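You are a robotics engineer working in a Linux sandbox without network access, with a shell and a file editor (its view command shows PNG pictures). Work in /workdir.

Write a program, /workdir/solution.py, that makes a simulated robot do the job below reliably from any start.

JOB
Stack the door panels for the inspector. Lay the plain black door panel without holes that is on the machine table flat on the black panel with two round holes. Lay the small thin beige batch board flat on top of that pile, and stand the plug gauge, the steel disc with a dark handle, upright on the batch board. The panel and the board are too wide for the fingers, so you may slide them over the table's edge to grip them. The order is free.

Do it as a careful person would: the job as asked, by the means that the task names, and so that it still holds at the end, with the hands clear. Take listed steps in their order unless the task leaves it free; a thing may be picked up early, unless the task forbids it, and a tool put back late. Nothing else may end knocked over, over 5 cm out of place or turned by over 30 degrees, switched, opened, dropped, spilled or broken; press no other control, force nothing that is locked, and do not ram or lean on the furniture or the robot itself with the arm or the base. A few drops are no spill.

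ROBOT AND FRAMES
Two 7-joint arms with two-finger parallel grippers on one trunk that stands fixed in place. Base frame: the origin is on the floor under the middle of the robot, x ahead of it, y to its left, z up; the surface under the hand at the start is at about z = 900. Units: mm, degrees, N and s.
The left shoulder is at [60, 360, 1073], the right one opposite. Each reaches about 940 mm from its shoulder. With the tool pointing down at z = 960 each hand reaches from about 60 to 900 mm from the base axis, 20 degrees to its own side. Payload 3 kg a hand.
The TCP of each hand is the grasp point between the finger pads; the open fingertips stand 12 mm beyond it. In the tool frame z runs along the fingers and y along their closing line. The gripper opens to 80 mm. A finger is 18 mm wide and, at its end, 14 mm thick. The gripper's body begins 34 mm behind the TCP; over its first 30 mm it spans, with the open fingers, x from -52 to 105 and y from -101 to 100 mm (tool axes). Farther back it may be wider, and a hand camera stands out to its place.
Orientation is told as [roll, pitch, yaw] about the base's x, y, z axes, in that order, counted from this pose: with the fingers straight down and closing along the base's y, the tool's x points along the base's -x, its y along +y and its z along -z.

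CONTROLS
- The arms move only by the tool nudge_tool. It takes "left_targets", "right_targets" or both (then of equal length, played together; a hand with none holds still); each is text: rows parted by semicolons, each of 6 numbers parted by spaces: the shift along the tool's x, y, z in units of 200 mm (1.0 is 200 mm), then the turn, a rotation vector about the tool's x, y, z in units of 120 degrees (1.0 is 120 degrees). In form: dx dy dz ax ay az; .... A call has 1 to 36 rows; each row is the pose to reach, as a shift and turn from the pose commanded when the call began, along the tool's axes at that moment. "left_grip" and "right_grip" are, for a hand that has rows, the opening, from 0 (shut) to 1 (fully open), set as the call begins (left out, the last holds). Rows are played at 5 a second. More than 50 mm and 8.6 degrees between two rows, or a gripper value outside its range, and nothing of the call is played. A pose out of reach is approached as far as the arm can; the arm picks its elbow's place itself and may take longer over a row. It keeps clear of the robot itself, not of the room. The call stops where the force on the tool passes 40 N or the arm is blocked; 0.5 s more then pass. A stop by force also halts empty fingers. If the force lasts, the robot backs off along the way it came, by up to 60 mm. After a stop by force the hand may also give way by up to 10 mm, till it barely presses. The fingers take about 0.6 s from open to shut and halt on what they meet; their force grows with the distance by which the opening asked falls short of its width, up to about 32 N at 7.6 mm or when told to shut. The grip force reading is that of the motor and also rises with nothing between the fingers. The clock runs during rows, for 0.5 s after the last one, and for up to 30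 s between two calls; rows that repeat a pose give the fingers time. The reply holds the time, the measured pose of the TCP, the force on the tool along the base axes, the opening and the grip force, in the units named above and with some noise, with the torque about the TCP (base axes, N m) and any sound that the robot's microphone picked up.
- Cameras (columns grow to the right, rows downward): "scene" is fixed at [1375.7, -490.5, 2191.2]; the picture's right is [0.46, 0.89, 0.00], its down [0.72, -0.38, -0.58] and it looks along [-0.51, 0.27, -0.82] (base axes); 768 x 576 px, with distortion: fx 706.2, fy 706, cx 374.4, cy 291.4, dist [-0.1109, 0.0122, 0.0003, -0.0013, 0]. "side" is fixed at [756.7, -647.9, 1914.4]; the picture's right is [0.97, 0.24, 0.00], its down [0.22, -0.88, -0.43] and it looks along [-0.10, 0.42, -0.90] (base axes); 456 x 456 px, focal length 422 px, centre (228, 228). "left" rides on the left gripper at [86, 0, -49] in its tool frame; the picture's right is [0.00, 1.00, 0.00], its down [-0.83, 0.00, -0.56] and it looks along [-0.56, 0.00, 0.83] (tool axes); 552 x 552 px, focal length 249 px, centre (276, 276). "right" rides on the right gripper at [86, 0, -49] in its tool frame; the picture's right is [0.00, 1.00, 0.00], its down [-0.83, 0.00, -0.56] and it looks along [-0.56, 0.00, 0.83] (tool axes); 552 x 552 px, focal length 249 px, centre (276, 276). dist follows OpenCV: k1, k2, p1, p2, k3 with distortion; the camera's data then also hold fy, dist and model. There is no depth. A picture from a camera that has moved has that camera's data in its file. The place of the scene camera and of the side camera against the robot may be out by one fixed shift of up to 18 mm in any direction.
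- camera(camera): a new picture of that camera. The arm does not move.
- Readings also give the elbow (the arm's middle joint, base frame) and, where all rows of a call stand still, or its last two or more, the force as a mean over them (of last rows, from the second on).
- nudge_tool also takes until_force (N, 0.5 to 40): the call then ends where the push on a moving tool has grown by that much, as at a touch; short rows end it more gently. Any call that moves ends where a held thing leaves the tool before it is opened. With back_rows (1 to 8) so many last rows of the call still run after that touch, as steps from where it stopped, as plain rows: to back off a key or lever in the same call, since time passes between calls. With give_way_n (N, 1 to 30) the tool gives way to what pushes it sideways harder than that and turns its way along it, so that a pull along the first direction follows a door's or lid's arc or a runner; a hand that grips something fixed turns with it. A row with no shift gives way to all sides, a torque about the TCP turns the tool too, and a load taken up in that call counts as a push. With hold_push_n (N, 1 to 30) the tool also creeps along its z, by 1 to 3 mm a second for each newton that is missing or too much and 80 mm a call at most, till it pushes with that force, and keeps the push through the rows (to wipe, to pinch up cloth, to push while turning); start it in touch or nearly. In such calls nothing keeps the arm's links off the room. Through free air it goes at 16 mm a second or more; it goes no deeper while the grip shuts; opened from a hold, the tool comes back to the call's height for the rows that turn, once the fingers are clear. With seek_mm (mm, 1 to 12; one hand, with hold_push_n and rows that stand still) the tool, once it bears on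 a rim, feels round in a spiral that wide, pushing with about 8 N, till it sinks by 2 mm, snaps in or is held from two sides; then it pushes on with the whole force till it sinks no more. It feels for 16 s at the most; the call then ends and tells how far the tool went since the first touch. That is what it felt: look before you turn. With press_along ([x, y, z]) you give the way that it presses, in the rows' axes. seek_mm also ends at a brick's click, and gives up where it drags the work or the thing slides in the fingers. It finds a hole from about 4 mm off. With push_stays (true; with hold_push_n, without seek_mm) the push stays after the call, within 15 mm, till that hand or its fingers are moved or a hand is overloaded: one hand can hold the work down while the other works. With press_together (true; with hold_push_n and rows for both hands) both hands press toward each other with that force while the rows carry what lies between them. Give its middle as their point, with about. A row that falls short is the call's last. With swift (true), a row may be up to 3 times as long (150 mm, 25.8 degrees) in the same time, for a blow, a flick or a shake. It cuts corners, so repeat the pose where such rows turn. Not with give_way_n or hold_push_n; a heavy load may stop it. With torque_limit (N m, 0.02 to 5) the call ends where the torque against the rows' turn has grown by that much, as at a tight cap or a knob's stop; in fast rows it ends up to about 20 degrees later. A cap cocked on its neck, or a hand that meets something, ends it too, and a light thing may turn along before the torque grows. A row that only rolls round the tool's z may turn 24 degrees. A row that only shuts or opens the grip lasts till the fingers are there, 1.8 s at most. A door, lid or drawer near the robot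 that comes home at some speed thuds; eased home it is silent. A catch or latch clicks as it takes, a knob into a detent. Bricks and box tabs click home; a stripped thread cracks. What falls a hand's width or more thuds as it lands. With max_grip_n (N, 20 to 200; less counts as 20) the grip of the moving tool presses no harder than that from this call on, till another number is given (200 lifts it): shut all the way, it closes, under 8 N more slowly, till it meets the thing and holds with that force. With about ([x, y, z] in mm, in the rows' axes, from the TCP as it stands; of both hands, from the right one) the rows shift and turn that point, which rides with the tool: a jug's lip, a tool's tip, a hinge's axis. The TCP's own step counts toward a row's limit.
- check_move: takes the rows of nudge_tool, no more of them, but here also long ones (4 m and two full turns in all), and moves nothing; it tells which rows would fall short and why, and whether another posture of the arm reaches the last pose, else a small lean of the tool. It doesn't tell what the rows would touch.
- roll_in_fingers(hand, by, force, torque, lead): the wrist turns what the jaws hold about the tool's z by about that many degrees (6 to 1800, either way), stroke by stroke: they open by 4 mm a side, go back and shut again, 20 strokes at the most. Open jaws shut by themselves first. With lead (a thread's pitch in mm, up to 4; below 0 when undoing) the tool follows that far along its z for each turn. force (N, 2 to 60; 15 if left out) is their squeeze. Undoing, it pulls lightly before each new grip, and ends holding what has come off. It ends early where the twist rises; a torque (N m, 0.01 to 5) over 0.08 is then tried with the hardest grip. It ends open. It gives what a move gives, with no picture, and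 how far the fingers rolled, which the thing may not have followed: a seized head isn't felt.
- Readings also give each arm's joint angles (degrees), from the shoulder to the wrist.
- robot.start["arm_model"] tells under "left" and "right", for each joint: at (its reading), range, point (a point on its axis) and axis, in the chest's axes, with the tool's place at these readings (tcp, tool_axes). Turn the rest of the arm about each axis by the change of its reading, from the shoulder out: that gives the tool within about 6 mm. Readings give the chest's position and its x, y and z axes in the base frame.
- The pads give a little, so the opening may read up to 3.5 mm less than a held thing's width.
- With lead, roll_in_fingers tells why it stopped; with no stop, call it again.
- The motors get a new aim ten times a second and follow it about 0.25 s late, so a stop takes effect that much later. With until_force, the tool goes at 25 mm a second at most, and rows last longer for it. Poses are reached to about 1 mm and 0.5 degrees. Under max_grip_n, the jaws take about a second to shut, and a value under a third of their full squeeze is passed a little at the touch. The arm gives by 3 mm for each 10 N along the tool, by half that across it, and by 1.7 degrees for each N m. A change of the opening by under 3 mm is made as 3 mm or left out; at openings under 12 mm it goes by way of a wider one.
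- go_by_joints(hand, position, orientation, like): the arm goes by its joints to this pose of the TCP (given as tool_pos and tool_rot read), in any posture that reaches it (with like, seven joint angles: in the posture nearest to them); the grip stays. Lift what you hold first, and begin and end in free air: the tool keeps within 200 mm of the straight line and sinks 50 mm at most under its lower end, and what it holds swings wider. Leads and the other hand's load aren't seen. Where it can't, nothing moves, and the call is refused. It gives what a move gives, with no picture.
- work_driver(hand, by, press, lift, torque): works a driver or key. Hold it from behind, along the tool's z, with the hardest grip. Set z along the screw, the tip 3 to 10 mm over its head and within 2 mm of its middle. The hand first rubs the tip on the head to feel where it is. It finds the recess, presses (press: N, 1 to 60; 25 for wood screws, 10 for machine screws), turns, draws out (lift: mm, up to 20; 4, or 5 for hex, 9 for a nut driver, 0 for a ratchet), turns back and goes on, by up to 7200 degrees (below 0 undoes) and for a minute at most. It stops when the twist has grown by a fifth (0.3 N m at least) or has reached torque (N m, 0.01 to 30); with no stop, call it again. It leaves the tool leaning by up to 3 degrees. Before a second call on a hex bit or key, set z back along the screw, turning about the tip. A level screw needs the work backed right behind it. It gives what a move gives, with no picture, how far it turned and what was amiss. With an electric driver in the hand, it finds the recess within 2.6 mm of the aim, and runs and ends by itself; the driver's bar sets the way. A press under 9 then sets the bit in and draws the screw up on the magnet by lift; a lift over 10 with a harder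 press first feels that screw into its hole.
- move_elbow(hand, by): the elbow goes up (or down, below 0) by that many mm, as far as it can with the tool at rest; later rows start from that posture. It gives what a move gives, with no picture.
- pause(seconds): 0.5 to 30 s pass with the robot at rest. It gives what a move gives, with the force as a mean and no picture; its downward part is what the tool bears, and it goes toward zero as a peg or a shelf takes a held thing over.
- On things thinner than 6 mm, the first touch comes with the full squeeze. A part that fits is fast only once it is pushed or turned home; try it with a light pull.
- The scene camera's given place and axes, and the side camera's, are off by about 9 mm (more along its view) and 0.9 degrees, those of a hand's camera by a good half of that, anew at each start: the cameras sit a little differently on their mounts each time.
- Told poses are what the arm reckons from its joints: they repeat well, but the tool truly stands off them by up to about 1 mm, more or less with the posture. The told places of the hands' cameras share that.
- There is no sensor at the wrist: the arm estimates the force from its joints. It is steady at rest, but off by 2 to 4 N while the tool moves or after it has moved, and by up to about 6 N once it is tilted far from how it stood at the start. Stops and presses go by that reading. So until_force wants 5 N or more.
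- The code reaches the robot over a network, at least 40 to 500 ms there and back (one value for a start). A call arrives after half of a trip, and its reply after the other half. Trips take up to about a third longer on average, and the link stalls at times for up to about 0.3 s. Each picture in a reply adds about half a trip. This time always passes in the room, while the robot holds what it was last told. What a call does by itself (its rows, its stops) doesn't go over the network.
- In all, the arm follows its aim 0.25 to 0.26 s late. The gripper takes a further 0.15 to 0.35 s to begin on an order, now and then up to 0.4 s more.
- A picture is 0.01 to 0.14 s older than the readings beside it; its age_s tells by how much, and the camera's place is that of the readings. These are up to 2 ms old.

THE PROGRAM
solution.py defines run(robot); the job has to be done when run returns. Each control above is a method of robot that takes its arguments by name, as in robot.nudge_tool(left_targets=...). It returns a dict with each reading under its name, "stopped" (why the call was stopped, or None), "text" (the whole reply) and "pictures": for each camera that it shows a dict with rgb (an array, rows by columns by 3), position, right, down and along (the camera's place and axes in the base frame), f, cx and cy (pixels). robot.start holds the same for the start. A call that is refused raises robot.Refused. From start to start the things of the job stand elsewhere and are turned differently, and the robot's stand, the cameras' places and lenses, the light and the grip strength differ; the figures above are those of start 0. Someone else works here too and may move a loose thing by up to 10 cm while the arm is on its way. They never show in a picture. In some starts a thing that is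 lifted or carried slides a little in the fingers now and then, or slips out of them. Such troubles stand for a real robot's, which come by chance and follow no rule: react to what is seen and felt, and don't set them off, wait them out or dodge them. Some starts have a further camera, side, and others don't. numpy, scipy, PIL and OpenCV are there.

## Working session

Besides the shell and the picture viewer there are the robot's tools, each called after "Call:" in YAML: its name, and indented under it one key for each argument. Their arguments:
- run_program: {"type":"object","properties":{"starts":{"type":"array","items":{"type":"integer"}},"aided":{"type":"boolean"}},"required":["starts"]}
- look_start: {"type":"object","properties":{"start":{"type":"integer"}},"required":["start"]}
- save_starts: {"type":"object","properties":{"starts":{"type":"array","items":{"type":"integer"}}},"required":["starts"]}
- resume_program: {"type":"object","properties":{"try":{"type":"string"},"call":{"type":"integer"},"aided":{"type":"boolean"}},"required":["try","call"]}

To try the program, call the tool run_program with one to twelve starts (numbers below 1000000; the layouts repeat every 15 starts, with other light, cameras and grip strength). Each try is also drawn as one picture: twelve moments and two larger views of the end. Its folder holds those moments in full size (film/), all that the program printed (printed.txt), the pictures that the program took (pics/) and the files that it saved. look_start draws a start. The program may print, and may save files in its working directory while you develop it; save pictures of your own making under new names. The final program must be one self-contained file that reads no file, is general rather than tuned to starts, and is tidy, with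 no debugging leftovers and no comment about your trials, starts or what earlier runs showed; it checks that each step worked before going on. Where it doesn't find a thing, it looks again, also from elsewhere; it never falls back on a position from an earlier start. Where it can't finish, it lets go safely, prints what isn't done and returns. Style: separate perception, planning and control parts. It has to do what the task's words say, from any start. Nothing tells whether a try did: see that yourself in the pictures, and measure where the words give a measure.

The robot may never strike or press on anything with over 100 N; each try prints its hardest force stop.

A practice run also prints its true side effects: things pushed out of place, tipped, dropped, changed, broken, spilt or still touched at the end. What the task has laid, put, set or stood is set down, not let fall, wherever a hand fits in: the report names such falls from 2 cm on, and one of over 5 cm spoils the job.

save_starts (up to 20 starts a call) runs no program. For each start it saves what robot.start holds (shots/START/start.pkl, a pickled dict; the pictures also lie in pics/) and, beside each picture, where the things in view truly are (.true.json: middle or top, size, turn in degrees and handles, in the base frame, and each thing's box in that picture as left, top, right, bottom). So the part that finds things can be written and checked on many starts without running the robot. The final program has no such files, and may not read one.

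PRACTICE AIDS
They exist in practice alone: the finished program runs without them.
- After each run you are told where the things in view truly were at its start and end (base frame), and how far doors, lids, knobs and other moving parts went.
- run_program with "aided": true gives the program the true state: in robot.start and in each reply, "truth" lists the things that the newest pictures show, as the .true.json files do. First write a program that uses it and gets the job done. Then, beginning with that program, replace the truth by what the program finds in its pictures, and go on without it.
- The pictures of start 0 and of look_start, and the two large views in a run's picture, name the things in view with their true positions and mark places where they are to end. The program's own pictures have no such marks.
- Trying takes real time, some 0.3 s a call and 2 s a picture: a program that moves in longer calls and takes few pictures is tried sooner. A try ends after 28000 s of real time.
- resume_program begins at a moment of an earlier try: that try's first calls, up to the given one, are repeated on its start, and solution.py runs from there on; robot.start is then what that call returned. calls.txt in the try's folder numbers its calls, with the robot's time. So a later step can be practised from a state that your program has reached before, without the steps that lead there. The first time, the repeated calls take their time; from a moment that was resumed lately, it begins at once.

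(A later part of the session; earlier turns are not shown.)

```bash
cd /workdir && sed -n 420,900p solution.py
```

```text
# head; x points into the table, y along the edge and z up from the table top.
# Parts: ranges of x, y and z, and a radius by which the part is rounded out.
MACHINE_PARTS = {
    "table": ((-4, 1100), (-2100, 655), (-900, 0), 1),
    "cupboard handles": ((-45, 0), (-1000, 0), (-900, -260), 10),
    "fence": ((343, 373), (-113, 252), (0, 22), 6),
    "offcuts": ((150, 400), (297, 640), (0, 22), 4),
    "hinge tray": ((258, 560), (-1290, -1083), (0, 70), 10),
    "near bit": ((144, 144), (0, 0), (207, 260), 30),
    "far bit": ((144, 144), (244, 244), (207, 260), 30),
    "near head": ((144, 144), (0, 0), (252, 1000), 57),
    "far head": ((144, 144), (244, 244), (252, 1000), 57),
    "depth stops": ((80, 150), (-25, 270), (385, 1000), 12),
    "head carriers": ((180, 340), (-95, 340), (430, 1000), 15),
    "carrier arms": ((340, 1100), (-70, 315), (310, 1000), 15),
    "control box": ((560, 700), (-885, -355), (131, 340), 6),
    "buttons": ((547, 560), (-585, -394), (167, 300), 7),
    "switches": ((534, 560), (-870, -612), (163, 300), 10),
    "stop button": ((515, 560), (-860, -797), (160, 222), 10),
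    "air valve": ((515, 700), (-1220, -890), (130, 300), 12),
    "gantry": ((650, 1100), (-2100, 655), (0, 330), 10),
    "trolley": ((-1000, -130), (425, 1500), (-900, -172), 20),
    "trolley load": ((-620, -235), (745, 1500), (-180, 400), 20),
}


@dataclass(frozen=True)
class Layout:
    """Where the machine and the four things of the job are; None for what is not known."""
    machine: np.ndarray = None
    bored: Block = None
    plain: Block = None
    board: Block = None
    gauge: Block = None
    doubt: float = 0.0          # by how much all of this may be off

    def without(self, *names):
        return replace(self, **dict.fromkeys(names))

    def things(self):
        return {name: getattr(self, name) for name in SIZES if getattr(self, name) is not None}

    def below(self, name):
        """The things that come before this one in the pile, wherever they are."""
        return list(self.without(*list(SIZES)[list(SIZES).index(name):]).things().values())

    def above(self, name):
        return list(self.without(*list(SIZES)[:list(SIZES).index(name) + 1]).things().values())

    def is_covered(self, name):
        """Whether a thing of the same size lies on this one."""
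        thing = getattr(self, name)
        return thing is not None and any(upper.size == thing.size and thing.covers(upper.middle, -40)
                                         and upper.top > thing.top + 5 for upper in self.above(name))

    @property
    def table_height(self):
        return self.machine[2, 3]

    @property
    def inward(self):
        """The heading that leads from the table's edge straight into the table."""
        return heading_of(self.machine[:3, 0])

    def depth_of(self, points):
        """How far points lie inside the table's front edge."""
        return apply(inverse(self.machine), points)[..., 0]

    def part(self, name):
        return Block.spanning(self.machine, *MACHINE_PARTS[name][:3])

    def floor_under(self, name, points):
        """The height at which a thing would find support at these points."""
        heights = np.full(len(points), self.table_height)
        for thing in self.below(name):
            in_field = (thing.size == PANEL_SIZE) & Block(thing.pose, PANEL_FIELD).covers(points)
            tops = thing.top - PANEL_RECESS * in_field - (points - thing.middle)[:, :2] @ thing.pose[:2, 2]
            heights = np.where(thing.covers(points * (1, 1, 0) + thing.top * UP, 4), np.maximum(heights, tops), heights)
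        return heights

    def resting_pose(self, name, place, lying=False):
        """The pose in which a thing comes to rest at a place (x, y and yaw)."""
        size, level = np.array(SIZES[name]), flat_frame(*place[:2], 0, place[2])
        if name == "gauge":
            floor = self.floor_under(name, level[None, :3, 3])[0]
            height, tilt = (14, 96) if lying else (size[2] / 2, 0)
            return level @ frame((0, 0, floor + height), turn_about(LEFT, tilt))
        grid = np.array(list(itertools.product(*np.linspace(-size / 2, size / 2, 21).T[:2], [0])))
        slope_x, slope_y, height = optimize.linprog(UP, -(grid + UP), -self.floor_under(name, apply(level, grid)),
                                                    bounds=(None, None)).x
        axes = turn_about(LEFT, -math.degrees(math.atan(slope_x))) @ turn_about(AHEAD, math.degrees(math.atan(slope_y)))
        return level @ frame((0, 0, height + size[2] / 2), axes)


# ======================================================================================
# Perception: pictures
# ======================================================================================

DIRECTIONS = 12             # edges are sorted into this many directions
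COLOURS = ("dark", "black", "warm", "not warm", "beige")
COARSE = 4                  # what hides the table is worked out for every fourth pixel


def mount_frame(error):
    """The small shift (mm) and turn (degrees) by which a camera sits off its told pose."""
    return frame(error[:3], Rotation.from_rotvec(error[3:], degrees=True).as_matrix())


def edge_masks(tones, valid):
    """For each direction, the pixels on an edge that runs about that way."""
    slopes = np.stack([cv2.Sobel(tones, cv2.CV_32F, *order, scale=1e4 / 8) for order in ((1, 0), (0, 1))])
    strongest = (slopes ** 2).sum(0).argmax(-1)
    across, down = np.take_along_axis(slopes, strongest[None, ..., None], -1)[..., 0]
    faint = max(120.0, 1.5 * float(np.median(np.hypot(across, down)[valid])))
    edges = (cv2.Canny(across.astype(np.int16), down.astype(np.int16), faint, 2 * faint, L2gradient=True) > 0) & valid
    directions = np.degrees(np.arctan2(-across[edges], down[edges]))
    masks = np.zeros((DIRECTIONS, *edges.shape), bool)
    masks[:, edges] = np.abs(wrap(directions - np.arange(DIRECTIONS)[:, None] * 180 / DIRECTIONS, 180)) < 19
    return list(masks)


def colour_masks(rgb, tones):
    """The pixels of each of the COLOURS, with the camera's colour cast taken out."""
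    brightness, warmth = rgb.mean(-1), tones[..., 0] - tones[..., 2]
    warmth -= np.percentile(warmth[::COARSE, ::COARSE], 30)
    warm = warmth > 0.17
    return [(brightness < 170) & ~warm, (brightness < 110) & ~warm, warm, ~warm, (brightness > 90) & warm]


class View:
    """One picture, freed of its distortion, with its edges and colours."""

    def __init__(self, camera, picture, error):
        """error is what is known of how the camera sits off its told pose."""
        self.camera, self.error, self.focus = camera, error, picture["f"]
        axes = np.column_stack([picture[axis] for axis in ("right", "down", "along")])
        self.told_pose = frame(picture["position"], Rotation.from_matrix(axes).as_matrix())
        self.rgb, self.valid, self.centre = self._straightened(picture)
        self.size = self.valid.shape[::-1]
        tones = np.log(cv2.GaussianBlur(self.rgb.astype(np.float32), (0, 0), 0.7) + 20)
        self.lightness = tones.mean(-1)
        # for each direction of edges and each colour: how far each pixel is from the nearest such pixel
        self.gaps = np.array([np.minimum(cv2.distanceTransform(np.uint8(~mask), cv2.DIST_L2, 5), 1000)
                              for mask in edge_masks(tones, self.valid) + colour_masks(self.rgb, tones)])

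    @staticmethod
    def _straightened(picture):
        """The picture as a pinhole camera would take it, which of its pixels are real, and its centre."""
        rgb, border = np.asarray(picture["rgb"], np.uint8), 32 if "dist" in picture else 2
        f, cx, cy = picture["f"], picture["cx"] - 0.5, picture["cy"] - 0.5
        lens = np.array([[f, 0, cx], [0, picture.get("fy", f), cy], [0, 0, 1]])
        pinhole = np.array([[f, 0, cx + border], [0, f, cy + border], [0, 0, 1]])
        maps = cv2.initUndistortRectifyMap(lens, np.array(picture.get("dist", [0] * 5), float), None, pinhole,
                                           [side + 2 * border for side in rgb.shape[1::-1]], cv2.CV_32FC1)
        real = cv2.remap(np.ones(rgb.shape[:2], np.uint8), *maps, cv2.INTER_NEAREST)
        return (cv2.remap(rgb, *maps, cv2.INTER_LINEAR, borderMode=cv2.BORDER_REPLICATE),
                cv2.erode(real, np.ones((5, 5)), borderValue=0) > 0, pinhole[:2, 2])

    @property
    def pose(self):
        return self.told_pose @ mount_frame(self.error)

    def pixels(self, x, y):
        """Rows and columns for picture coordinates (in focal lengths), kept within the picture."""
        return tuple(np.clip(value * self.focus + np.float32(centre + 0.5), 0, side - 1).astype(np.int32)
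                     for value, centre, side in zip((y, x), self.centre[::-1], self.valid.shape))

    @cached_property
    def _rays(self):
        columns, rows = np.meshgrid(*(np.arange(COARSE / 2, side + COARSE / 2, COARSE) for side in self.size))
        return np.float32(np.stack([columns - self.centre[0], rows - self.centre[1], np.full(rows.shape, self.focus)],
                                   axis=-1) / self.focus)

    def box_depths(self, blocks):
        """A coarse picture of how far ahead of the camera the nearest of these boxes is."""
        depths = np.full(self._rays.shape[:2], np.inf, np.float32)
        for block in blocks:
            camera = np.float32(inverse(block.pose) @ self.pose)
            with np.errstate(divide="ignore", invalid="ignore"):
                slowness = 1 / np.einsum("ij,rcj->irc", camera[:3, :3], self._rays)
                middles = -camera[:3, 3, None, None] * slowness
                halves = np.abs(np.float32(block.size)[:, None, None] / 2 * slowness)
                enters, leaves = (middles - halves).max(0), (middles + halves).min(0)
            depths = np.where((0 < enters) & (enters < leaves), np.minimum(depths, enters), depths)
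        return depths

    def ball_depths(self, balls):
        """The same for balls."""
        depths, directions = np.full(self._rays.shape[:2], np.inf, np.float32), np.float32(unit(self._rays))
        for middle, radius in zip(np.float32(apply(inverse(self.pose), balls[:, :3])), balls[:, 3]):
            if middle @ middle > radius ** 2:
                hit = directions @ middle > math.sqrt(middle @ middle - radius ** 2)
                depths[hit] = np.minimum(depths[hit], middle[2] - radius / 2)
        return depths


# ======================================================================================
# Perception: what the machine and the things look like
# ======================================================================================

@dataclass(frozen=True)
class Shape:
    """The edges and the spots of colour by which something is known, in its own frame."""
    edges: np.ndarray
    spots: dict                 # colour: points; the first colour is that of its middle, too
    lever: float                # how far its edges are from the axis about which it may be turned
    period: float               # it looks the same after a turn of so many degrees
    stride: float               # mm between the places that a search tries first
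    clearness: float            # the share of its edges that a picture usually shows
    lighter: np.ndarray = None  # points that are lighter than the spots of its first colour

    @property
    def body(self):
        """The first colour and its spots."""
        return next(iter(self.spots.items()))


def edge_rows(points, pieces, face, other_face, weight, offset=0.0):
    """Samples of edges as rows of 14 numbers.

    The point, the piece of edge that it stands for, the normals of the two faces that meet there (it
    shows if one of them does), its weight, and how far aside it is seen (on something round).
    """
    rows = np.zeros((len(points), 14), np.float32)
    for columns, values in zip(np.split(rows, (3, 6, 9, 12, 13), axis=1),
                               (points, pieces, face, other_face, weight, offset)):
        columns[:] = values
    return rows


def line_edge(start, end, spacing, face, other_face, weight=1.0, offset=0.0):
    way = np.subtract(end, start)
    count = max(1, round(np.linalg.norm(way) / spacing))
    points = start + (np.arange(count)[:, None] + 0.5) / count * way
    return edge_rows(points, way / count, face, other_face, weight, offset)


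def rim_edges(corners, spacing, face=None, weight=1.0):
    """A level outline; it shows with that face, or where the wall on its right-hand side does."""
    ends = np.roll(corners, -1, 0)
    return np.concatenate([line_edge(start, end, spacing, wall, wall if face is None else face, weight)
                           for start, end, wall in zip(corners, ends, unit(np.cross(ends - corners, UP)))])


def box_edges(x, y, z, spacing):
    """The top and the foot of a box that spans these ranges."""
    top = Block.spanning(np.eye(4), x, y, z).outline()
    return np.concatenate([rim_edges(top, spacing, UP), rim_edges(top - (z[1] - z[0]) * UP, spacing)])


def ring_edges(middle, radius, count, face=None, weight=1.0):
    outward = turn_about(UP, np.arange(count) * 360 / count)[:, :, 0]
    return edge_rows(middle + radius * outward, np.cross(UP, outward) * 2 * math.pi * radius / count,
                     outward, outward if face is None else face, weight)


def post_edges(foot, height, radius, spacing):
    """The two sides of an upright cylinder."""
    return np.concatenate([line_edge(foot, foot + height * UP, spacing, AHEAD, -AHEAD, offset=side * radius)
                           for side in (-1, 1)])


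def spot_grid(xs, ys, zs):
    return np.array(list(itertools.product(xs, ys, zs)), np.float32)


def panel_shape(bored):
    x, y, z = ((-side / 2, side / 2) for side in PANEL_SIZE)
    field = Block.spanning(np.eye(4), (-132, 132), (-65, 65), z).outline()
    edges = [box_edges(x, y, z, 20), rim_edges(field[::-1], 22, weight=0.6)]
    spots = {"dark": spot_grid((-165, -80, 0, 80, 165), (-80, 0, 80), z[1:])}
    if not bored:
        return Shape(np.concatenate(edges), spots | {"not warm": spot_grid((-121, 121), (-90, 90), z[1:])},
                     180, 180, 20, 0.9)
    holes = spot_grid((-121.5, 121.5), (-90,), z[1:])
    return Shape(np.concatenate(edges + [ring_edges(hole, 17.5, 8, UP) for hole in holes]),
                 spots | {"warm": holes}, 180, 360, 20, 0.9)


def board_shape():
    top = Block(np.eye(4), BOARD_SIZE).outline()
    return Shape(rim_edges(top, 10, UP), {"beige": spot_grid((-60, 0, 60), (-20, 0, 20), top[:1, 2])}, 70, 180, 10, 0.9)


def gauge_shape():
    foot = -GAUGE_SIZE[2] / 2 * UP
    disc = foot + 12.5 * UP
    edges = [post_edges(foot + 20 * UP, 55, 10.5, 6), ring_edges(-foot, 10, 14, UP), ring_edges(disc, 17.5, 20, UP),
             ring_edges(disc, 7.5, 8), ring_edges(foot, 17.5, 14, weight=0.5)]
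    return Shape(np.concatenate(edges), {"black": spot_grid((0,), (0,), (-5, 10, 25))}, 0, 0, 6, 0.8,
                 lighter=ring_edges(disc, 14, 8)[:, :3])


def machine_shape():
    edges = [line_edge((0, -1500, 0), (0, 638, 0), 40, UP, -AHEAD),
             box_edges((347, 373), (-113, 240), (0, 16), 25),                   # the fence
             box_edges((277, 537), (-1270, -1092), (0, 24), 40),                # the hinge tray
             box_edges((564, 602), (-879, -359), (134, 332), 40)]               # the control box
    edges += [line_edge((x, y, 134), (x, y, 332), 30, np.sign(x - 583) * AHEAD, np.sign(y + 619) * LEFT)
              for x in (564, 602) for y in (-879, -359)]
    for head in np.array([(145, 0, 236), (145, 244, 236)]):
        edges += [post_edges(head, 64, 42, 20), ring_edges(head, 42, 14), post_edges(head + 150 * UP, 90, 23, 30)]
    return Shape(np.concatenate(edges), {}, 700, 360, 25, 0.7)


SHAPES = {"machine": machine_shape(), "bored": panel_shape(True), "plain": panel_shape(False),
          "board": board_shape(), "gauge": gauge_shape()}
LYING_GAUGE = replace(SHAPES["gauge"], lever=40, period=360, stride=8,
                      lighter=spot_grid((-16,), (-7, 0, 7), (-35, -30)))        # the top of the disc's rim

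# In the tool frame, but for y: where the back of a finger's pad meets the finger, as the hand's camera sees it.
PAD_BORDER = np.concatenate([np.linspace((8, 0, -2.8), (8, 0, 9.2), 8), np.linspace((6, 0, -4.8), (-8, 0, -4.8), 8)])
PAD_THICKNESS = 10.0


# ======================================================================================
# Perception: finding a shape in one picture
# ======================================================================================

NEIGHBOURS = np.array(list(itertools.product((-1, 0, 1), repeat=3)), float)
CHANCE = 0.5                # a place whose quality is under this speaks against the thing


@dataclass(frozen=True)
class Sighting:
    """Where one picture shows a thing."""
    camera: str
    error: np.ndarray           # of the camera's mount, as it was taken to be
    distance: float
    place: np.ndarray
    covariance: np.ndarray
    sensitivity: np.ndarray     # how the place changes with the error of the camera's mount
    extent: float               # how many pixels of its edges ought to show
    share: float                # how much of the whole thing that is
    quality: float              # about 1 if they do show and its colours are right
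    calibrates: bool = True     # whether it is safe enough from mistakes to tell how the camera sits

    @property
    def evidence(self):
        return self.extent * (self.quality - CHANCE)

    @property
    def is_good(self):
        return self.quality > 0.72 and self.extent > 40 and self.share > 0.1

    @property
    def is_whole(self):
        """Whether it is enough to know the thing by."""
        return self.is_good and self.share > 0.55


class Matcher:
    """Rates places (x, y and yaw) of a shape by how well they fit one picture."""

    BLUR = 1.5                  # pixels by which an edge may be off at the best

    def __init__(self, view, shape, rest, depths):
        """rest is the shape's height and tilt, as a pose; depths tell what hides it."""
        self.view, self.shape, self.rest, self.depths = view, shape, rest, depths
        self.camera = view.pose

    def _poses(self, places, mount=np.eye(4)):
        """The shape's poses in the camera's frame."""
        return np.float32(inverse(self.camera @ mount) @ place_frames(places) @ self.rest)

    @staticmethod
    def _turned(poses, vectors):
        return (poses[:, :3, :3].reshape(-1, 3) @ vectors.T).reshape(len(poses), 3, -1).swapaxes(0, 1)

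    def _project(self, poses, points):
        """Picture coordinates (in focal lengths) and depths of points, for each pose."""
        x, y, z = self._turned(poses, points) + poses[:, :3, 3].T[..., None]
        z = np.maximum(z, 1)
        return x / z, y / z, z

    def _edges(self, poses, edges):
        """Picture coordinates, depths and pieces (in pixels) of edge samples, and whether they face the camera."""
        points, pieces, face, other_face, _, offsets = np.split(edges, (3, 6, 9, 12, 13), axis=1)
        x, y, z = self._project(poses, points)
        along = self._turned(poses, pieces)
        across, down = (along[0] - x * along[2]) / z, (along[1] - y * along[2]) / z
        if offsets.any():
            # the plane through the eye and a cylinder's axis has the normal (down, -across, slant)
            slant = y * across - x * down
            aside = offsets.T * np.sqrt(across ** 2 + down ** 2 + slant ** 2) / (across ** 2 + down ** 2 + 1e-12) / z
            x, y = x + aside * down, y - aside * across
        eyes = -np.einsum("kij,ki->kj", poses[:, :3, :3], poses[:, :3, 3])
        facing = (eyes @ face.T > dot(face, points)) | (eyes @ other_face.T > dot(other_face, points))
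        return x, y, z, across * self.view.focus, down * self.view.focus, facing

    def _look_up(self, layers, x, y, z, tolerance):
        """Whether the picture can show these points, and how near they come to what is wanted there."""
        view = self.view
        row, column = view.pixels(x, y)
        shown = view.valid[row, column] & (z > 30) & (z < self.depths[row // COARSE, column // COARSE])
        slack = np.maximum(tolerance * view.focus / z, self.BLUR)
        return shown, np.exp(-0.5 * (view.gaps[layers, row, column] / slack) ** 2)

    def _colour(self, poses, colour, points, tolerance):
        return self._look_up(DIRECTIONS + COLOURS.index(colour), *self._project(poses, points), tolerance)

    def _match(self, poses, tolerance, every=1):
        """For each pose: the edge samples' weights, which of them are shown and matched, and the quality."""
        edges = self.shape.edges[::every]
        x, y, z, across, down, facing = self._edges(poses, edges)
        layers = np.rint(np.arctan2(down, across) * (DIRECTIONS / math.pi)).astype(np.int32) % DIRECTIONS
        shown, matches = self._look_up(layers, x, y, z, tolerance)
        lengths = np.minimum(np.hypot(across, down), np.linalg.norm(edges[:, 3:6], axis=1))
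        weights = lengths * (every * edges[:, 12]) * facing
        quality = dot(weights * shown, matches) / (dot(weights, shown) + 1e-6) / self.shape.clearness
        for colour, points in self.shape.spots.items():
            in_sight, right = self._colour(poses, colour, points, tolerance)
            quality -= 1.5 * dot(in_sight, 1 - right) / (in_sight.sum(1) + 0.5)
        if self.shape.lighter is not None:
            light, dark = (self.view.lightness[self.view.pixels(*self._project(poses, points)[:2])].mean(1)
                           for points in (self.shape.lighter, self.shape.body[1]))
            steepness = unit(poses[:, :3, 3]) @ -self.camera[2, :3]      # seen from low down, steel mirrors the room
            quality -= np.clip(1.5 * (0.25 - light + dark), 0, 0.5) * np.clip((steepness - 0.4) / 0.3, 0, 1)
        return weights, shown, matches, quality

    def evidence(self, places, tolerance, every=1):
        rated = (self._match(self._poses(part), tolerance, every)
                 for part in np.array_split(places, len(places) // 500 + 1))
        return np.concatenate([dot(weights, shown) * (quality - CHANCE) for weights, shown, _, quality in rated])

    def steps(self, step):
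        """A step in x, y and yaw that moves the shape's edges by about so many mm."""
        return np.array([step, step, math.degrees(step / self.shape.lever) if self.shape.lever else 0.0])

    def _climb(self, places, step, finest=0.5, cost=lambda places: 0.0):
        """The best place near these, which lie about a step apart."""
        while True:
            best = places[np.argsort(cost(places) - self.evidence(places, 0.6 * step))[:10]]
            if step <= finest:
                return best[0]
            step /= 2
            places = np.unique(np.round((best[:, None] + NEIGHBOURS * self.steps(step)).reshape(-1, 3), 3), axis=0)

    def near(self, place, reach):
        """The sighting of the shape within about so many mm of a place."""
        count = min(5, math.ceil(reach / 5))
        offsets = np.array(list(itertools.product(range(-count, count + 1), repeat=3))) * self.steps(reach / count)
        weights, shown, _, _ = self._match(self._poses(place[None]), reach)

        def cost(places):
            away = (places - place) / np.maximum(self.steps(reach), 1e-6)
            return 0.04 * (dot(weights, shown) + 30) * dot(away, away)

        return self.sighting(self._climb(np.unique(place + offsets, axis=0), reach / count, cost=cost))

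    def likely_places(self, middles):
        """The best few places of the shape with its middle at one of these points, a stride apart."""
        stride, (colour, spots) = self.shape.stride, self.shape.body
        places = np.column_stack([middles[:, :2], np.zeros(len(middles))])
        shown, right = self._colour(self._poses(places), colour, spots.mean(0)[None], 0.6 * stride)
        yaws = np.arange(0, self.shape.period, self.steps(stride)[2]) if self.shape.lever else np.zeros(1)
        places = (places[(shown & (right > 0.4))[:, 0], None] + yaws[:, None] * UP).reshape(-1, 3)
        if not len(places):
            return []
        peaks = distinct(places, self.evidence(places, 0.6 * stride, every=2), self.steps(2.5 * stride), 12)
        return [self._climb(peak + NEIGHBOURS * self.steps(stride / 2), stride / 2, finest=1.5) for peak in peaks]

    def sighting(self, place):
        poses = self._poses(place[None])
        (weights,), (shown,), (matches,), (quality,) = self._match(poses, 0.0)
        x, y, _, across, down, _ = self._edges(poses, self.shape.edges)
        moved_x, moved_y = self._edges(np.concatenate(
            [self._poses(place + 0.1 * np.eye(3)),
             *(self._poses(place[None], mount_frame(error)) for error in 0.1 * np.eye(6))]), self.shape.edges)[:2]
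        aside = ((moved_x - x) * down - (moved_y - y) * across) / (np.hypot(across, down) + 1e-6)
        slopes = aside * self.view.focus / 0.1
        information = (slopes * (weights * shown * (matches > 0.5)) / 30) @ np.float64(slopes.T)
        covariance = np.linalg.inv(information[:3, :3] + np.eye(3) / 100 ** 2)
        extent = dot(weights, shown)
        colours_shown = all(self._colour(poses, *spots, 0.0)[0].any() for spots in self.shape.spots.items())
        share = colours_shown * extent / (weights.sum() + 1e-6)
        return Sighting(self.view.camera, self.view.error, np.linalg.norm(poses[0, :3, 3]), place, covariance,
                        covariance @ information[:3, 3:], extent, share, quality)


def distinct(places, scores, apart, most):
```

```bash
cd /workdir && sed -n 900,1400p solution.py
```

```text
def distinct(places, scores, apart, most):
    """The best places that differ from each other by more than so much."""
    places, chosen = places[np.argsort(-scores)[:4000]], []
    while len(places) and len(chosen) < most:
        chosen.append(places[0])
        places = places[(np.abs(places - places[0]) > apart).any(1)]
    return chosen


def hand_camera_shift(view, opening):
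    """How far a hand's camera sits off its told place, by the borders between light fingers and dark pads.

    None if they are not seen.
    """
    def lightness(shifts, aside):
        border = np.concatenate([PAD_BORDER + side * (opening / 2 + PAD_THICKNESS + aside) * LEFT for side in (1, -1)])
        points = apply(inverse(HAND_CAMERA), border) - shifts[:, None]
        columns, rows = (points[..., :2] / points[..., 2:] * view.focus + view.centre).T
        return ndimage.map_coordinates(view.lightness, (rows, columns), order=1, mode="nearest").mean(0)

    best = np.zeros(3)
    for step, count in ((1.0, 22), (0.2, 5)):
        shifts = best + step * np.array(list(itertools.product(range(-count, count + 1), repeat=3)))
        contrast = lightness(shifts, 0.6) - lightness(shifts, -0.6)
        best = shifts[contrast.argmax()]
    return best if contrast.max() > 0.4 else None


# ======================================================================================
# Perception: putting the sightings together
# ======================================================================================

class Belief:
    """The errors of the cameras' mounts and the places of machine and things that fit all sightings best.

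    Each time that a thing has been moved, its new place is a new unknown.
    """

    FIXED_MOUNT = (10, 10, 13, 0.7, 0.7, 0.7)       # spreads, in mm and degrees
    HAND_MOUNT = (3.5, 3.5, 6.5, 0.35, 0.35, 0.35)
    MEASURED_MOUNT = (0.9, 0.9, 1.2, 0.35, 0.35, 0.35)
    NEW_PLACE = (60, 60, 20)
    SIGHTING = (1.0, 1.0, 0.25)                     # of the error that the edges of one sighting share

    def __init__(self):
        self.guess, self.spreads = np.zeros(0), np.zeros(0)
        self.mean, self.covariance = np.zeros(0), np.zeros((0, 0))
        self.parts = {}                 # camera or thing: which of the unknowns are now its own
        self.sightings = {}             # key: the unknowns of the place, the sighting

    def __getitem__(self, name):
        return self.mean[self.parts[name]]

    def begin(self, name, guess, spreads=NEW_PLACE):
        self.parts[name] = len(self.guess) + np.arange(len(guess))
        self.guess, self.spreads = np.append(self.guess, guess), np.append(self.spreads, spreads)
        self.mean = np.append(self.mean, guess)
        self.covariance = linalg.block_diag(self.covariance, np.diag(np.square(spreads)))

    def mount(self, camera):
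        if camera not in self.parts:
            self.begin(camera, np.zeros(6), self.HAND_MOUNT if camera in HANDS else self.FIXED_MOUNT)
        return self[camera]

    def spread(self, name):
        return np.sqrt(np.diag(self.covariance)[self.parts[name]])

    def sightings_of(self, name):
        return [sighting for part, sighting in self.sightings.values() if part is self.parts[name]]

    def _equations(self, parts_and_sightings):
        """How sightings depend on the unknowns and by how much they are off, in standard deviations."""
        slopes, offs = np.zeros((len(parts_and_sightings), 3, len(self.mean))), []
        for slope, (part, sighting) in zip(slopes, parts_and_sightings):
            mount, covariance = self.parts[sighting.camera], sighting.covariance + np.diag(np.square(self.SIGHTING))
            if not sighting.calibrates:
                covariance += sighting.sensitivity @ self.covariance[np.ix_(mount, mount)] @ sighting.sensitivity.T
            scale = np.linalg.inv(np.linalg.cholesky(covariance))
            slope[:, part], slope[:, mount] = scale, sighting.calibrates * scale @ sighting.sensitivity
            off = sighting.place - self.mean[part] - sighting.sensitivity @ (self.mean[mount] - sighting.error)
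            offs.append(scale @ (off[0], off[1], wrap(off[2])))
        return slopes.reshape(-1, len(self.mean)), np.concatenate(offs)

    def surprise(self, name, sightings):
        """By how many standard deviations sightings show a thing away from its place."""
        slopes, offs = self._equations([(self.parts[name], sighting) for sighting in sightings])
        staying = slopes @ self.covariance @ slopes.T + np.eye(len(offs))
        freedom = 100 * slopes[:, self.parts[name]]
        moving = staying + freedom @ freedom.T
        return math.sqrt(abs(offs @ (np.linalg.solve(staying, offs) - np.linalg.solve(moving, offs))))

    def add(self, name, sightings):
        """Takes sightings in; those that do not agree with the rest count for little."""
        if not sightings:
            return
        part = self.parts[name]
        for sighting in sightings:
            key = len(self.sightings) if sighting.camera in HANDS else (sighting.camera, part[0])
            if key not in self.sightings or sighting.evidence > 0.8 * self.sightings[key][1].evidence:
                self.sightings[key] = part, sighting
        slopes, offs = self._equations(list(self.sightings.values()))
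        weights, start = np.ones(len(offs)), self.mean
        for _ in range(6):
            self.covariance = np.linalg.inv((slopes.T * weights) @ slopes + np.diag(self.spreads ** -2.0))
            change = self.covariance @ (slopes.T @ (weights * offs) + (self.guess - start) / self.spreads ** 2)
            left = (offs - slopes @ change).reshape(-1, 3)
            weights = np.repeat(1 / (1 + dot(left, left) / 9), 3)
        self.mean = start + change


# ======================================================================================
# Perception: keeping track of the machine and the things
# ======================================================================================

HIDING_PARTS = ("near bit", "far bit", "near head", "far head", "head carriers", "carrier arms", "control box",
                "gantry")
WORK_AREA = ((-10, 630), (-1300, 600))          # in the machine frame: where a thing is searched for


def hand_hiders(model, posture, tool, opening):
    """The boxes and the balls that hide what lies behind an arm and its hand."""
    fingers = [Block.spanning(tool, (-20, 13), sorted((side * (opening / 2 - 3), side * 105)), (-60, 15))
               for side in (1, -1)]
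    return fingers, np.concatenate([robot_balls(model, posture), moved_balls(tool, HAND_BALLS)]) + (0, 0, 0, 10)


def machine_places():
    """All the ways that the machine may stand before the robot."""
    yaws, distances, shifts = np.meshgrid(np.arange(-90, 91, 2.5), np.arange(225, 700, 25), np.arange(-400, 1100, 25))
    origins = turn_about(UP, yaws.ravel())[:, :2, :2] @ np.column_stack([distances.ravel(), shifts.ravel()])[..., None]
    return np.column_stack([origins[..., 0], yaws.ravel()])


@dataclass(frozen=True)
class Guess:
    """A pose in which something may be, and what each picture shows there."""
    pose: np.ndarray
    sightings: list

    @property
    def evidence(self):
        return sum(max(sighting.evidence, sighting.evidence / 4) for sighting in self.sightings)

    @property
    def good(self):
        return sorted((sighting for sighting in self.sightings if sighting.is_good), key=lambda one: -one.evidence)

    @property
    def whole(self):
        return [sighting for sighting in self.good if sighting.is_whole]


class Finder:
    """Finds the machine or one of the things in the pictures of one glance."""

    def __init__(self, name, layout, views, depths):
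        """depths tell for each view what robot and machine hide."""
        self.name, self.layout, self.views, self.bare_depths = name, layout, views, depths
        upper = [thing.grown(3) for thing in (layout.things().values() if name == "machine" else layout.above(name))]
        self.depths = [np.where(np.isfinite(view.box_depths(upper)), 0, depth) for view, depth in zip(views, depths)]

    def matchers(self, pose):
        shape = SHAPES[self.name] if is_upright(pose) else LYING_GAUGE
        return [Matcher(view, shape, rest_of(pose), depths) for view, depths in zip(self.views, self.depths)]

    def check(self, pose, reach=50.0):
        """What the pictures show at a pose, or clearly enough within reach of it."""
        sightings = []
        for matcher in self.matchers(pose):
            close = matcher.near(place_of(pose), 10.0)
            in_doubt = close.quality < 0.95 and close.extent
            wide = matcher.near(place_of(pose), reach) if in_doubt and reach > 10 else close
            sightings.append(wide if wide.is_whole and wide.evidence > 1.1 * close.evidence + 5 else close)
        guess = Guess(pose, sightings)
        return Guess(pose, [replace(one, quality=0.0) for one in sightings]) if self._is_other_panel(guess) else guess

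    def _is_other_panel(self, guess):
        """Whether what is taken for the plain panel fits the bored one better."""
        bored = self.layout.bored
        if self.name != "plain" or bored is None or not bored.covers(guess.pose[:3, 3]):
            return False
        other = Finder("bored", self.layout.without("plain"), self.views, self.bare_depths)
        return other.check(bored.pose, 10.0).evidence > max(0.0, guess.evidence)

    def machine_guess(self):
        matchers, places = self.matchers(frame(TABLE_HEIGHT * UP)), machine_places()
        evidence = sum(matcher.evidence(places, 20.0, every=3) for matcher in matchers)
        guesses = [Guess(flat_frame(*place[:2], TABLE_HEIGHT, place[2]), [one.near(place, 50.0) for one in matchers])
                   for place in distinct(places, evidence, (70, 70, 6), 16)]
        return max(guesses, key=lambda guess: guess.evidence)

    def thing_guesses(self, numbers, around, radius, raised, lying=False):
        """The most likely poses within a radius, by the views with these numbers; if raised, on other things too."""
        stride = (LYING_GAUGE if lying else SHAPES[self.name]).stride
        grid = np.array(np.meshgrid(*(np.arange(*span, stride) for span in WORK_AREA), [0])).reshape(3, -1).T
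        middles = apply(self.layout.machine, grid)
        middles = middles[np.linalg.norm((middles - around)[:, :2], axis=1) < radius]
        middles = middles[Obstacles.of(Layout(self.layout.machine), ("table",)).distance(middles + 5 * UP) > 0]
        floors = np.round((self.layout.floor_under(self.name, middles) - TABLE_HEIGHT) / 6) * 6
        on_table = Layout(self.layout.machine).resting_pose(self.name, np.zeros(3), lying)
        found = []
        for floor in np.unique(floors if raised else 0):
            rest = shifted(on_table, floor * UP)
            for matcher in np.array(self.matchers(rest))[numbers]:
                found += [(matcher.sighting(place), rest)
                          for place in matcher.likely_places(middles[floors == floor])]
        found = sorted((pair for pair in found if pair[0].quality > 0.6 and pair[0].share > 0.4),
                       key=lambda pair: -pair[0].evidence)
        return [self.check(moved_to(rest, sighting.place)) for sighting, rest in found[:4]]

    def other_rests(self, guess):
        """The guess tried on the bare table, as the things under it would carry it and, if it lies, end for end."""
        place, lying = guess.good[0].place if guess.good else place_of(guess.pose), not is_upright(guess.pose)
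        poses = [guess.pose] + [moved_to(guess.pose, place + 180 * UP)] * lying
        for layout in (self.layout, Layout(self.layout.machine)):
            pose = layout.resting_pose(self.name, place, lying)
            if all(np.any(np.greater(pose_gap(rest_of(pose), rest_of(other)), (3.0, 1.5))) for other in poses):
                poses.append(pose)
        return [self.check(pose) for pose in poses[1:]]


class Sight:
    """Keeps the layout up to date from the pictures that it is given."""

    NEAR = 550.0                # a hand's camera this near shows a thing well
    FARTHEST_MOVE = 140.0       # of a thing that the robot has not touched

    def __init__(self):
        self.belief = Belief()
        self.rests = {}         # height and tilt of all that has a place
        self.held = None
        self.handled = {}       # thing: the number of glances since the robot last moved it
        self.has_machine = False

    @property
    def layout(self):
        poses = {name: moved_to(rest, self.belief[name]) for name, rest in self.rests.items()}
        doubt = max(0.0, 4 * self.belief.spread("machine")[:2].max() - 12) if "machine" in poses else 0.0
        return Layout(poses.get("machine"), doubt=doubt,
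                      **{name: Block(poses[name], size) for name, size in SIZES.items() if name in poses})

    def is_sure(self, name):
        """Whether a thing has been seen from close by since it was last moved, or cannot be seen any better."""
        if name not in self.rests or self.layout.is_covered(name):
            return name in self.rests
        close = sum(self._is_close(sighting) and sighting.is_whole for sighting in self.belief.sightings_of(name))
        return close >= (1 if is_upright(self.rests[name]) else 2) and self.belief.spread(name)[:2].max() < 5

    def _is_close(self, sighting):
        return sighting.camera in HANDS and sighting.distance < self.NEAR

    def is_seen(self, name):
        """Whether a thing has been seen at all since it was last moved."""
        return name in self.rests and bool(self.belief.sightings_of(name))

    def expect(self, name, pose):
        """Takes note that a thing has been moved to about that pose; None if it is in a hand."""
        self.held = name if pose is None else None
        self.handled[name] = 0
        self.rests.pop(name, None)
        if pose is not None:
            self._begin(name, pose)

    def _begin(self, name, pose):
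        self.belief.begin(name, place_of(pose))
        self.rests[name] = rest_of(pose)

    def calibrate(self, hand, picture, opening):
        """Learns from a picture of the fingers how a hand's camera sits."""
        shift = hand_camera_shift(View(hand, picture, np.zeros(6)), opening)
        if shift is not None:
            self.belief.begin(hand, [*shift, 0, 0, 0], Belief.MEASURED_MOUNT)

    def study(self, pictures, blocks, balls):
        """Takes in the pictures of one glance; the boxes and balls are those of the robot and its load.

        The things come before the machine: where several cameras show them, they tell how these sit.
        """
        self.handled = {name: glances + 1 for name, glances in self.handled.items()}
        views = [View(camera, picture, self.belief.mount(camera)) for camera, picture in pictures.items()
                 if picture["position"][2] > TABLE_HEIGHT + 50]
        robot = [np.minimum(view.box_depths(blocks), view.ball_depths(balls)) for view in views]
        if "machine" not in self.rests:
            self._begin("machine", self._finder("machine", views, robot).machine_guess().pose)
        parts = [self.layout.part(name).grown(0.85 * MACHINE_PARTS[name][3]) for name in HIDING_PARTS]
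        depths = [np.minimum(depth, view.box_depths(parts)) for view, depth in zip(views, robot)]
        for name in sorted(SIZES, key=self.layout.is_covered):
            if name != self.held:
                follow = self._follow_covered if self.layout.is_covered(name) else self._follow
                follow(self._finder(name, views, depths))
        self._follow_machine(self._finder("machine", views, robot))

    def _finder(self, name, views, depths):
        for view in views:
            view.error = self.belief.mount(view.camera)
        return Finder(name, self.layout, views, depths)

    def _follow_machine(self, finder):
        """Searches for the machine until two glances have shown it in the same place."""
        guess = finder.check(self.layout.machine, 10.0 + self.layout.doubt) if self.is_seen("machine") else None
        if not self.has_machine:
            best = finder.machine_guess()
            self.has_machine = guess is not None and best.evidence < 1.1 * max(guess.evidence, 0.0) + 50
            if not self.has_machine:
                guess = best
                self._begin("machine", best.pose)
        # a fixed camera shows so much of the machine that some of it is always hidden or off
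        self.belief.add("machine", [replace(one, calibrates=False) for one in guess.sightings
                                    if one.extent > 150 and one.quality > (0.72 if one.camera in HANDS else 0.45)])

    def _follow_covered(self, finder):
        """Little shows of a covered thing, so it keeps its place unless another fits far better."""
        pose = getattr(finder.layout, finder.name).pose
        poses = [moved_to(pose, matcher.near(place_of(pose), self.FARTHEST_MOVE).place)
                 for matcher in finder.matchers(pose)]
        others = [finder.check(other, 10.0) for other in poses if np.any(np.greater(pose_gap(pose, other), (20, 8)))]
        best = max(others, key=lambda guess: guess.evidence, default=None)
        if best and best.good and best.evidence > 1.3 * max(0.0, finder.check(pose, 10.0).evidence) + 60:
            self._begin(finder.name, best.pose)
            self.belief.add(finder.name, best.good)

    def _follow(self, finder):
        name, thing, sure = finder.name, getattr(finder.layout, finder.name), self.is_sure(finder.name)
        known = thing and finder.check(thing.pose)
        best = self._search(finder, known, sure)
        if best and best.good:
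            if best is not known or sure and self.belief.surprise(name, best.whole or best.good) > 4.5:
                self._begin(name, moved_to(best.pose, (best.whole or best.good)[0].place))
            self.belief.add(name, best.good)
        elif sure and self._is_missed(name, known):
            self._begin(name, thing.pose)

    def _search(self, finder, known, sure):
        """The best guess at a thing: the known one, unless it is in doubt and another is clearly better."""
        name, best = finder.name, known

        def consider(guesses):
            least = 1.05 * max(0.0, best.evidence) + 12 if best else 0.0
            better = [guess for guess in guesses
                      if guess.whole and guess.evidence > least and finder.layout.depth_of(guess.pose[:3, 3]) > 0]
            return max(better, key=lambda guess: guess.evidence, default=best)

        if sure:
            numbers = [number for number, one in enumerate(known.sightings) if one.share > 0.4 and not one.is_good]
        else:
            numbers = list(range(len(finder.views)))
        around = known.pose[:3, 3] if known else 0.0
        radius = self.FARTHEST_MOVE * (1 if sure else 1 + self.handled.get(name, np.inf))
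        for lying in (False, True)[:1 + (name == "gauge" and (sure or name in self.handled))]:
            numbers = [number for number in numbers if not lying or finder.views[number].camera in HANDS]
            if numbers and not (best and any(map(self._is_close, best.whole))):
                best = consider(finder.thing_guesses(numbers, around, radius, name in self.handled, lying))
        return consider(finder.other_rests(best)) if best and not (sure and best is known) else best

    def _is_missed(self, name, guess):
        """Whether a camera that ought to show a thing at its place clearly does not."""
        witnesses = {sighting.camera for sighting in self.belief.sightings_of(name)} - set(HANDS)
        return any(one.share > 0.4 and one.quality < 0.3 and (self._is_close(one) or one.camera in witnesses)
                   for one in guess.sightings)


# ======================================================================================
# Planning: free space
# ======================================================================================

def ball_grid(size, spacing):
    """Balls that stand for a flat thing or a post of this size: place and radius."""
    radius = min(size) / 2
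    lines = [np.linspace(radius - s / 2, s / 2 - radius, math.ceil((s - 2 * radius) / spacing) + 1)
             for s in size]
    return np.array([(*place, radius) for place in itertools.product(*lines)])


def moved_balls(pose, balls):
    return np.column_stack([apply(pose, balls[:, :3]), balls[:, 3]])


def ball_middles(poses, balls):
    """The middles of balls that ride on a frame, for many poses of it."""
    return balls[:, :3] @ poses[:, :3, :3].transpose(0, 2, 1) + poses[:, None, :3, 3]


def ball_gaps(middles, radii, other_middles, other_radii):
    """The least gap between two sets of balls, for many postures."""
    middles, other_middles = middles.astype(np.float32), other_middles.astype(np.float32)
    squares = (dot(middles, middles)[..., :, None] + dot(other_middles, other_middles)[..., None, :]
               - 2 * middles @ np.swapaxes(other_middles, -1, -2))
    return (np.sqrt(np.maximum(squares, 0)) - (radii[:, None] + other_radii).astype(np.float32)).min((1, 2))


def hand_balls(opening=FULL_OPENING):
    finger = FINGER_BALLS + (0, opening / 2, 0, 0)
    return np.concatenate([HAND_BALLS, finger, finger * (1, -1, 1, 1)])


def robot_balls(model, posture):
    """Balls that fill an arm and its hand where they are."""
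    middles, tools = model.balls(np.array([posture], float))
    return np.concatenate([np.column_stack([middles[0], ARM_BALLS[:, 4]]), moved_balls(tools[0], hand_balls()[::3])])


class Obstacles:
    """Rounded boxes, and how far balls are from them."""

    def __init__(self, blocks_and_radii):
        blocks, radii = zip(*blocks_and_radii)
        inverses = np.array([inverse(block.pose) for block in blocks], np.float32)
        self.turns = inverses[:, :3, :3].transpose(1, 0, 2).reshape(-1, 3)
        self.shifts = inverses[:, :3, 3].T.reshape(-1, 1)
        self.halves = (np.array([block.size for block in blocks], np.float32) / 2).T.reshape(-1, 1)
        self.radii = np.array(radii, np.float32)[:, None]

    @staticmethod
    def of(layout, leave_out=(), gauge_margin=8):
        parts = {name: (layout.part(name), part[3]) for name, part in MACHINE_PARTS.items()}
        parts |= {name: (thing, gauge_margin if name == "gauge" else 1) for name, thing in layout.things().items()}
        return Obstacles([(block, radius + layout.doubt) for name, (block, radius) in parts.items()
                          if name not in leave_out])

    def distance(self, points):
        beyond = self.turns @ points.reshape(-1, 3).T.astype(np.float32)
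        beyond += self.shifts
        np.abs(beyond, out=beyond)
        beyond -= self.halves
        np.maximum(beyond, 0, out=beyond)
        beyond *= beyond
        gaps = np.sqrt(beyond.reshape(3, len(self.radii), -1).sum(0)) - self.radii
        return gaps.min(0).reshape(points.shape[:-1])

    def clearance(self, middles, radii):
        """The least gap between the boxes and each set of balls (sets x balls x 3)."""
        return np.concatenate([(self.distance(middles[first:first + 64]) - radii).min(1)
                               for first in range(0, len(middles), 64)])

    def clearance_of(self, balls, poses):
        """The least gap between the boxes and balls that ride on a frame, for each pose of it."""
        return self.clearance(ball_middles(poses, balls), balls[:, 3])


@dataclass(frozen=True)
class Load:
    """A held thing and the rules for carrying it."""
    balls: np.ndarray           # in the tool frame
    level_axis: int             # this axis of the tool stays level
    upward: np.ndarray          # this direction of the tool frame stays near the vertical,
    most_lean: float            # within so many degrees
    length: float = 0.0         # of a flat thing: if it slips, it lands on its far edge and falls flat behind that
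    leeway: float = 0.0         # by how much the rule that it would then stay on the table is eased


class Space:
    """The room that one arm moves in: tells how much clearance its poses and postures have."""

    ARM_MARGIN = 10.0           # kept between the arm and the room
    OTHER_ARM_MARGIN = 40.0
    JOINT_MARGIN = 6.0          # degrees kept from the joints' ends
    MOST_STRAIN = 28.0          # near this, the arm is too close to a singular posture
    BASE = ARM_BALLS[:, 0] <= 2
    UPPER = ARM_BALLS[:, 0] <= 4
    WRIST = ARM_BALLS[:, 3] >= 560
    STAND = Obstacles([(Block.spanning(np.eye(4), *ranges), 10) for ranges in STAND])

    def __init__(self, hand, model, layout, other_arm, load=None):
        """other_arm are the balls that fill the other arm."""
        self.hand, self.model, self.layout, self.load = hand, model, layout, load
        self.other_arm = other_arm
        self.room = Obstacles.of(layout)
        self.riders = np.concatenate([hand_balls()[::2]] + ([] if load is None else [load.balls[::2]]))

    def without(self, *names):
        return Space(self.hand, self.model, self.layout.without(*names), self.other_arm, self.load)

    def holding(self, load):
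        return Space(self.hand, self.model, self.layout, self.other_arm, load)

    def hand_clearance(self, tools, opening=FULL_OPENING):
        return self.room.clearance_of(hand_balls(opening), tools)

    def arm_clearance(self, postures):
        """The clearance of the arm from the room, and of arm, hand and load from the robot."""
        arm, tools = self.model.balls(postures)
        radii = ARM_BALLS[:, 4]
        riders = ball_middles(tools, self.riders)
        outer = np.concatenate([arm[:, ~self.BASE], riders], axis=1)
        outer_radii = np.concatenate([radii[~self.BASE], self.riders[:, 3]])
        other = self.other_arm
        return np.min([
            self.room.clearance(arm[:, ~self.BASE], radii[~self.BASE] + self.ARM_MARGIN),
            self.STAND.clearance(outer, outer_radii),
            ball_gaps(arm[:, self.BASE], radii[self.BASE], arm[:, self.WRIST], radii[self.WRIST]) - 10,
            ball_gaps(arm[:, self.UPPER], radii[self.UPPER], riders, self.riders[:, 3]) - 15,
            ball_gaps(outer, outer_radii, other[:, :3], other[:, 3]) - self.OTHER_ARM_MARGIN,
            (self.model.limit_margin(postures) - self.JOINT_MARGIN) * 4], axis=0)

    def load_clearance(self, tools):
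        """How well the load keeps off the room, stays upright and low, and would land on the table if it slipped."""
        middles = tools[:, :3, :3] @ self.load.balls[:, :3].mean(0) + tools[:, :3, 3]
        ahead = tools[:, :3, 2] * (1, 1, 0)
        landings = middles + self.load.length / 2 * (ahead - unit(ahead + 1e-9))
        lean = np.degrees(np.arccos(np.clip(tools[:, 2, :3] @ self.load.upward, -1, 1)))
        return np.min([self.room.clearance_of(self.load.balls, tools), (self.load.most_lean - lean) * 3,
```

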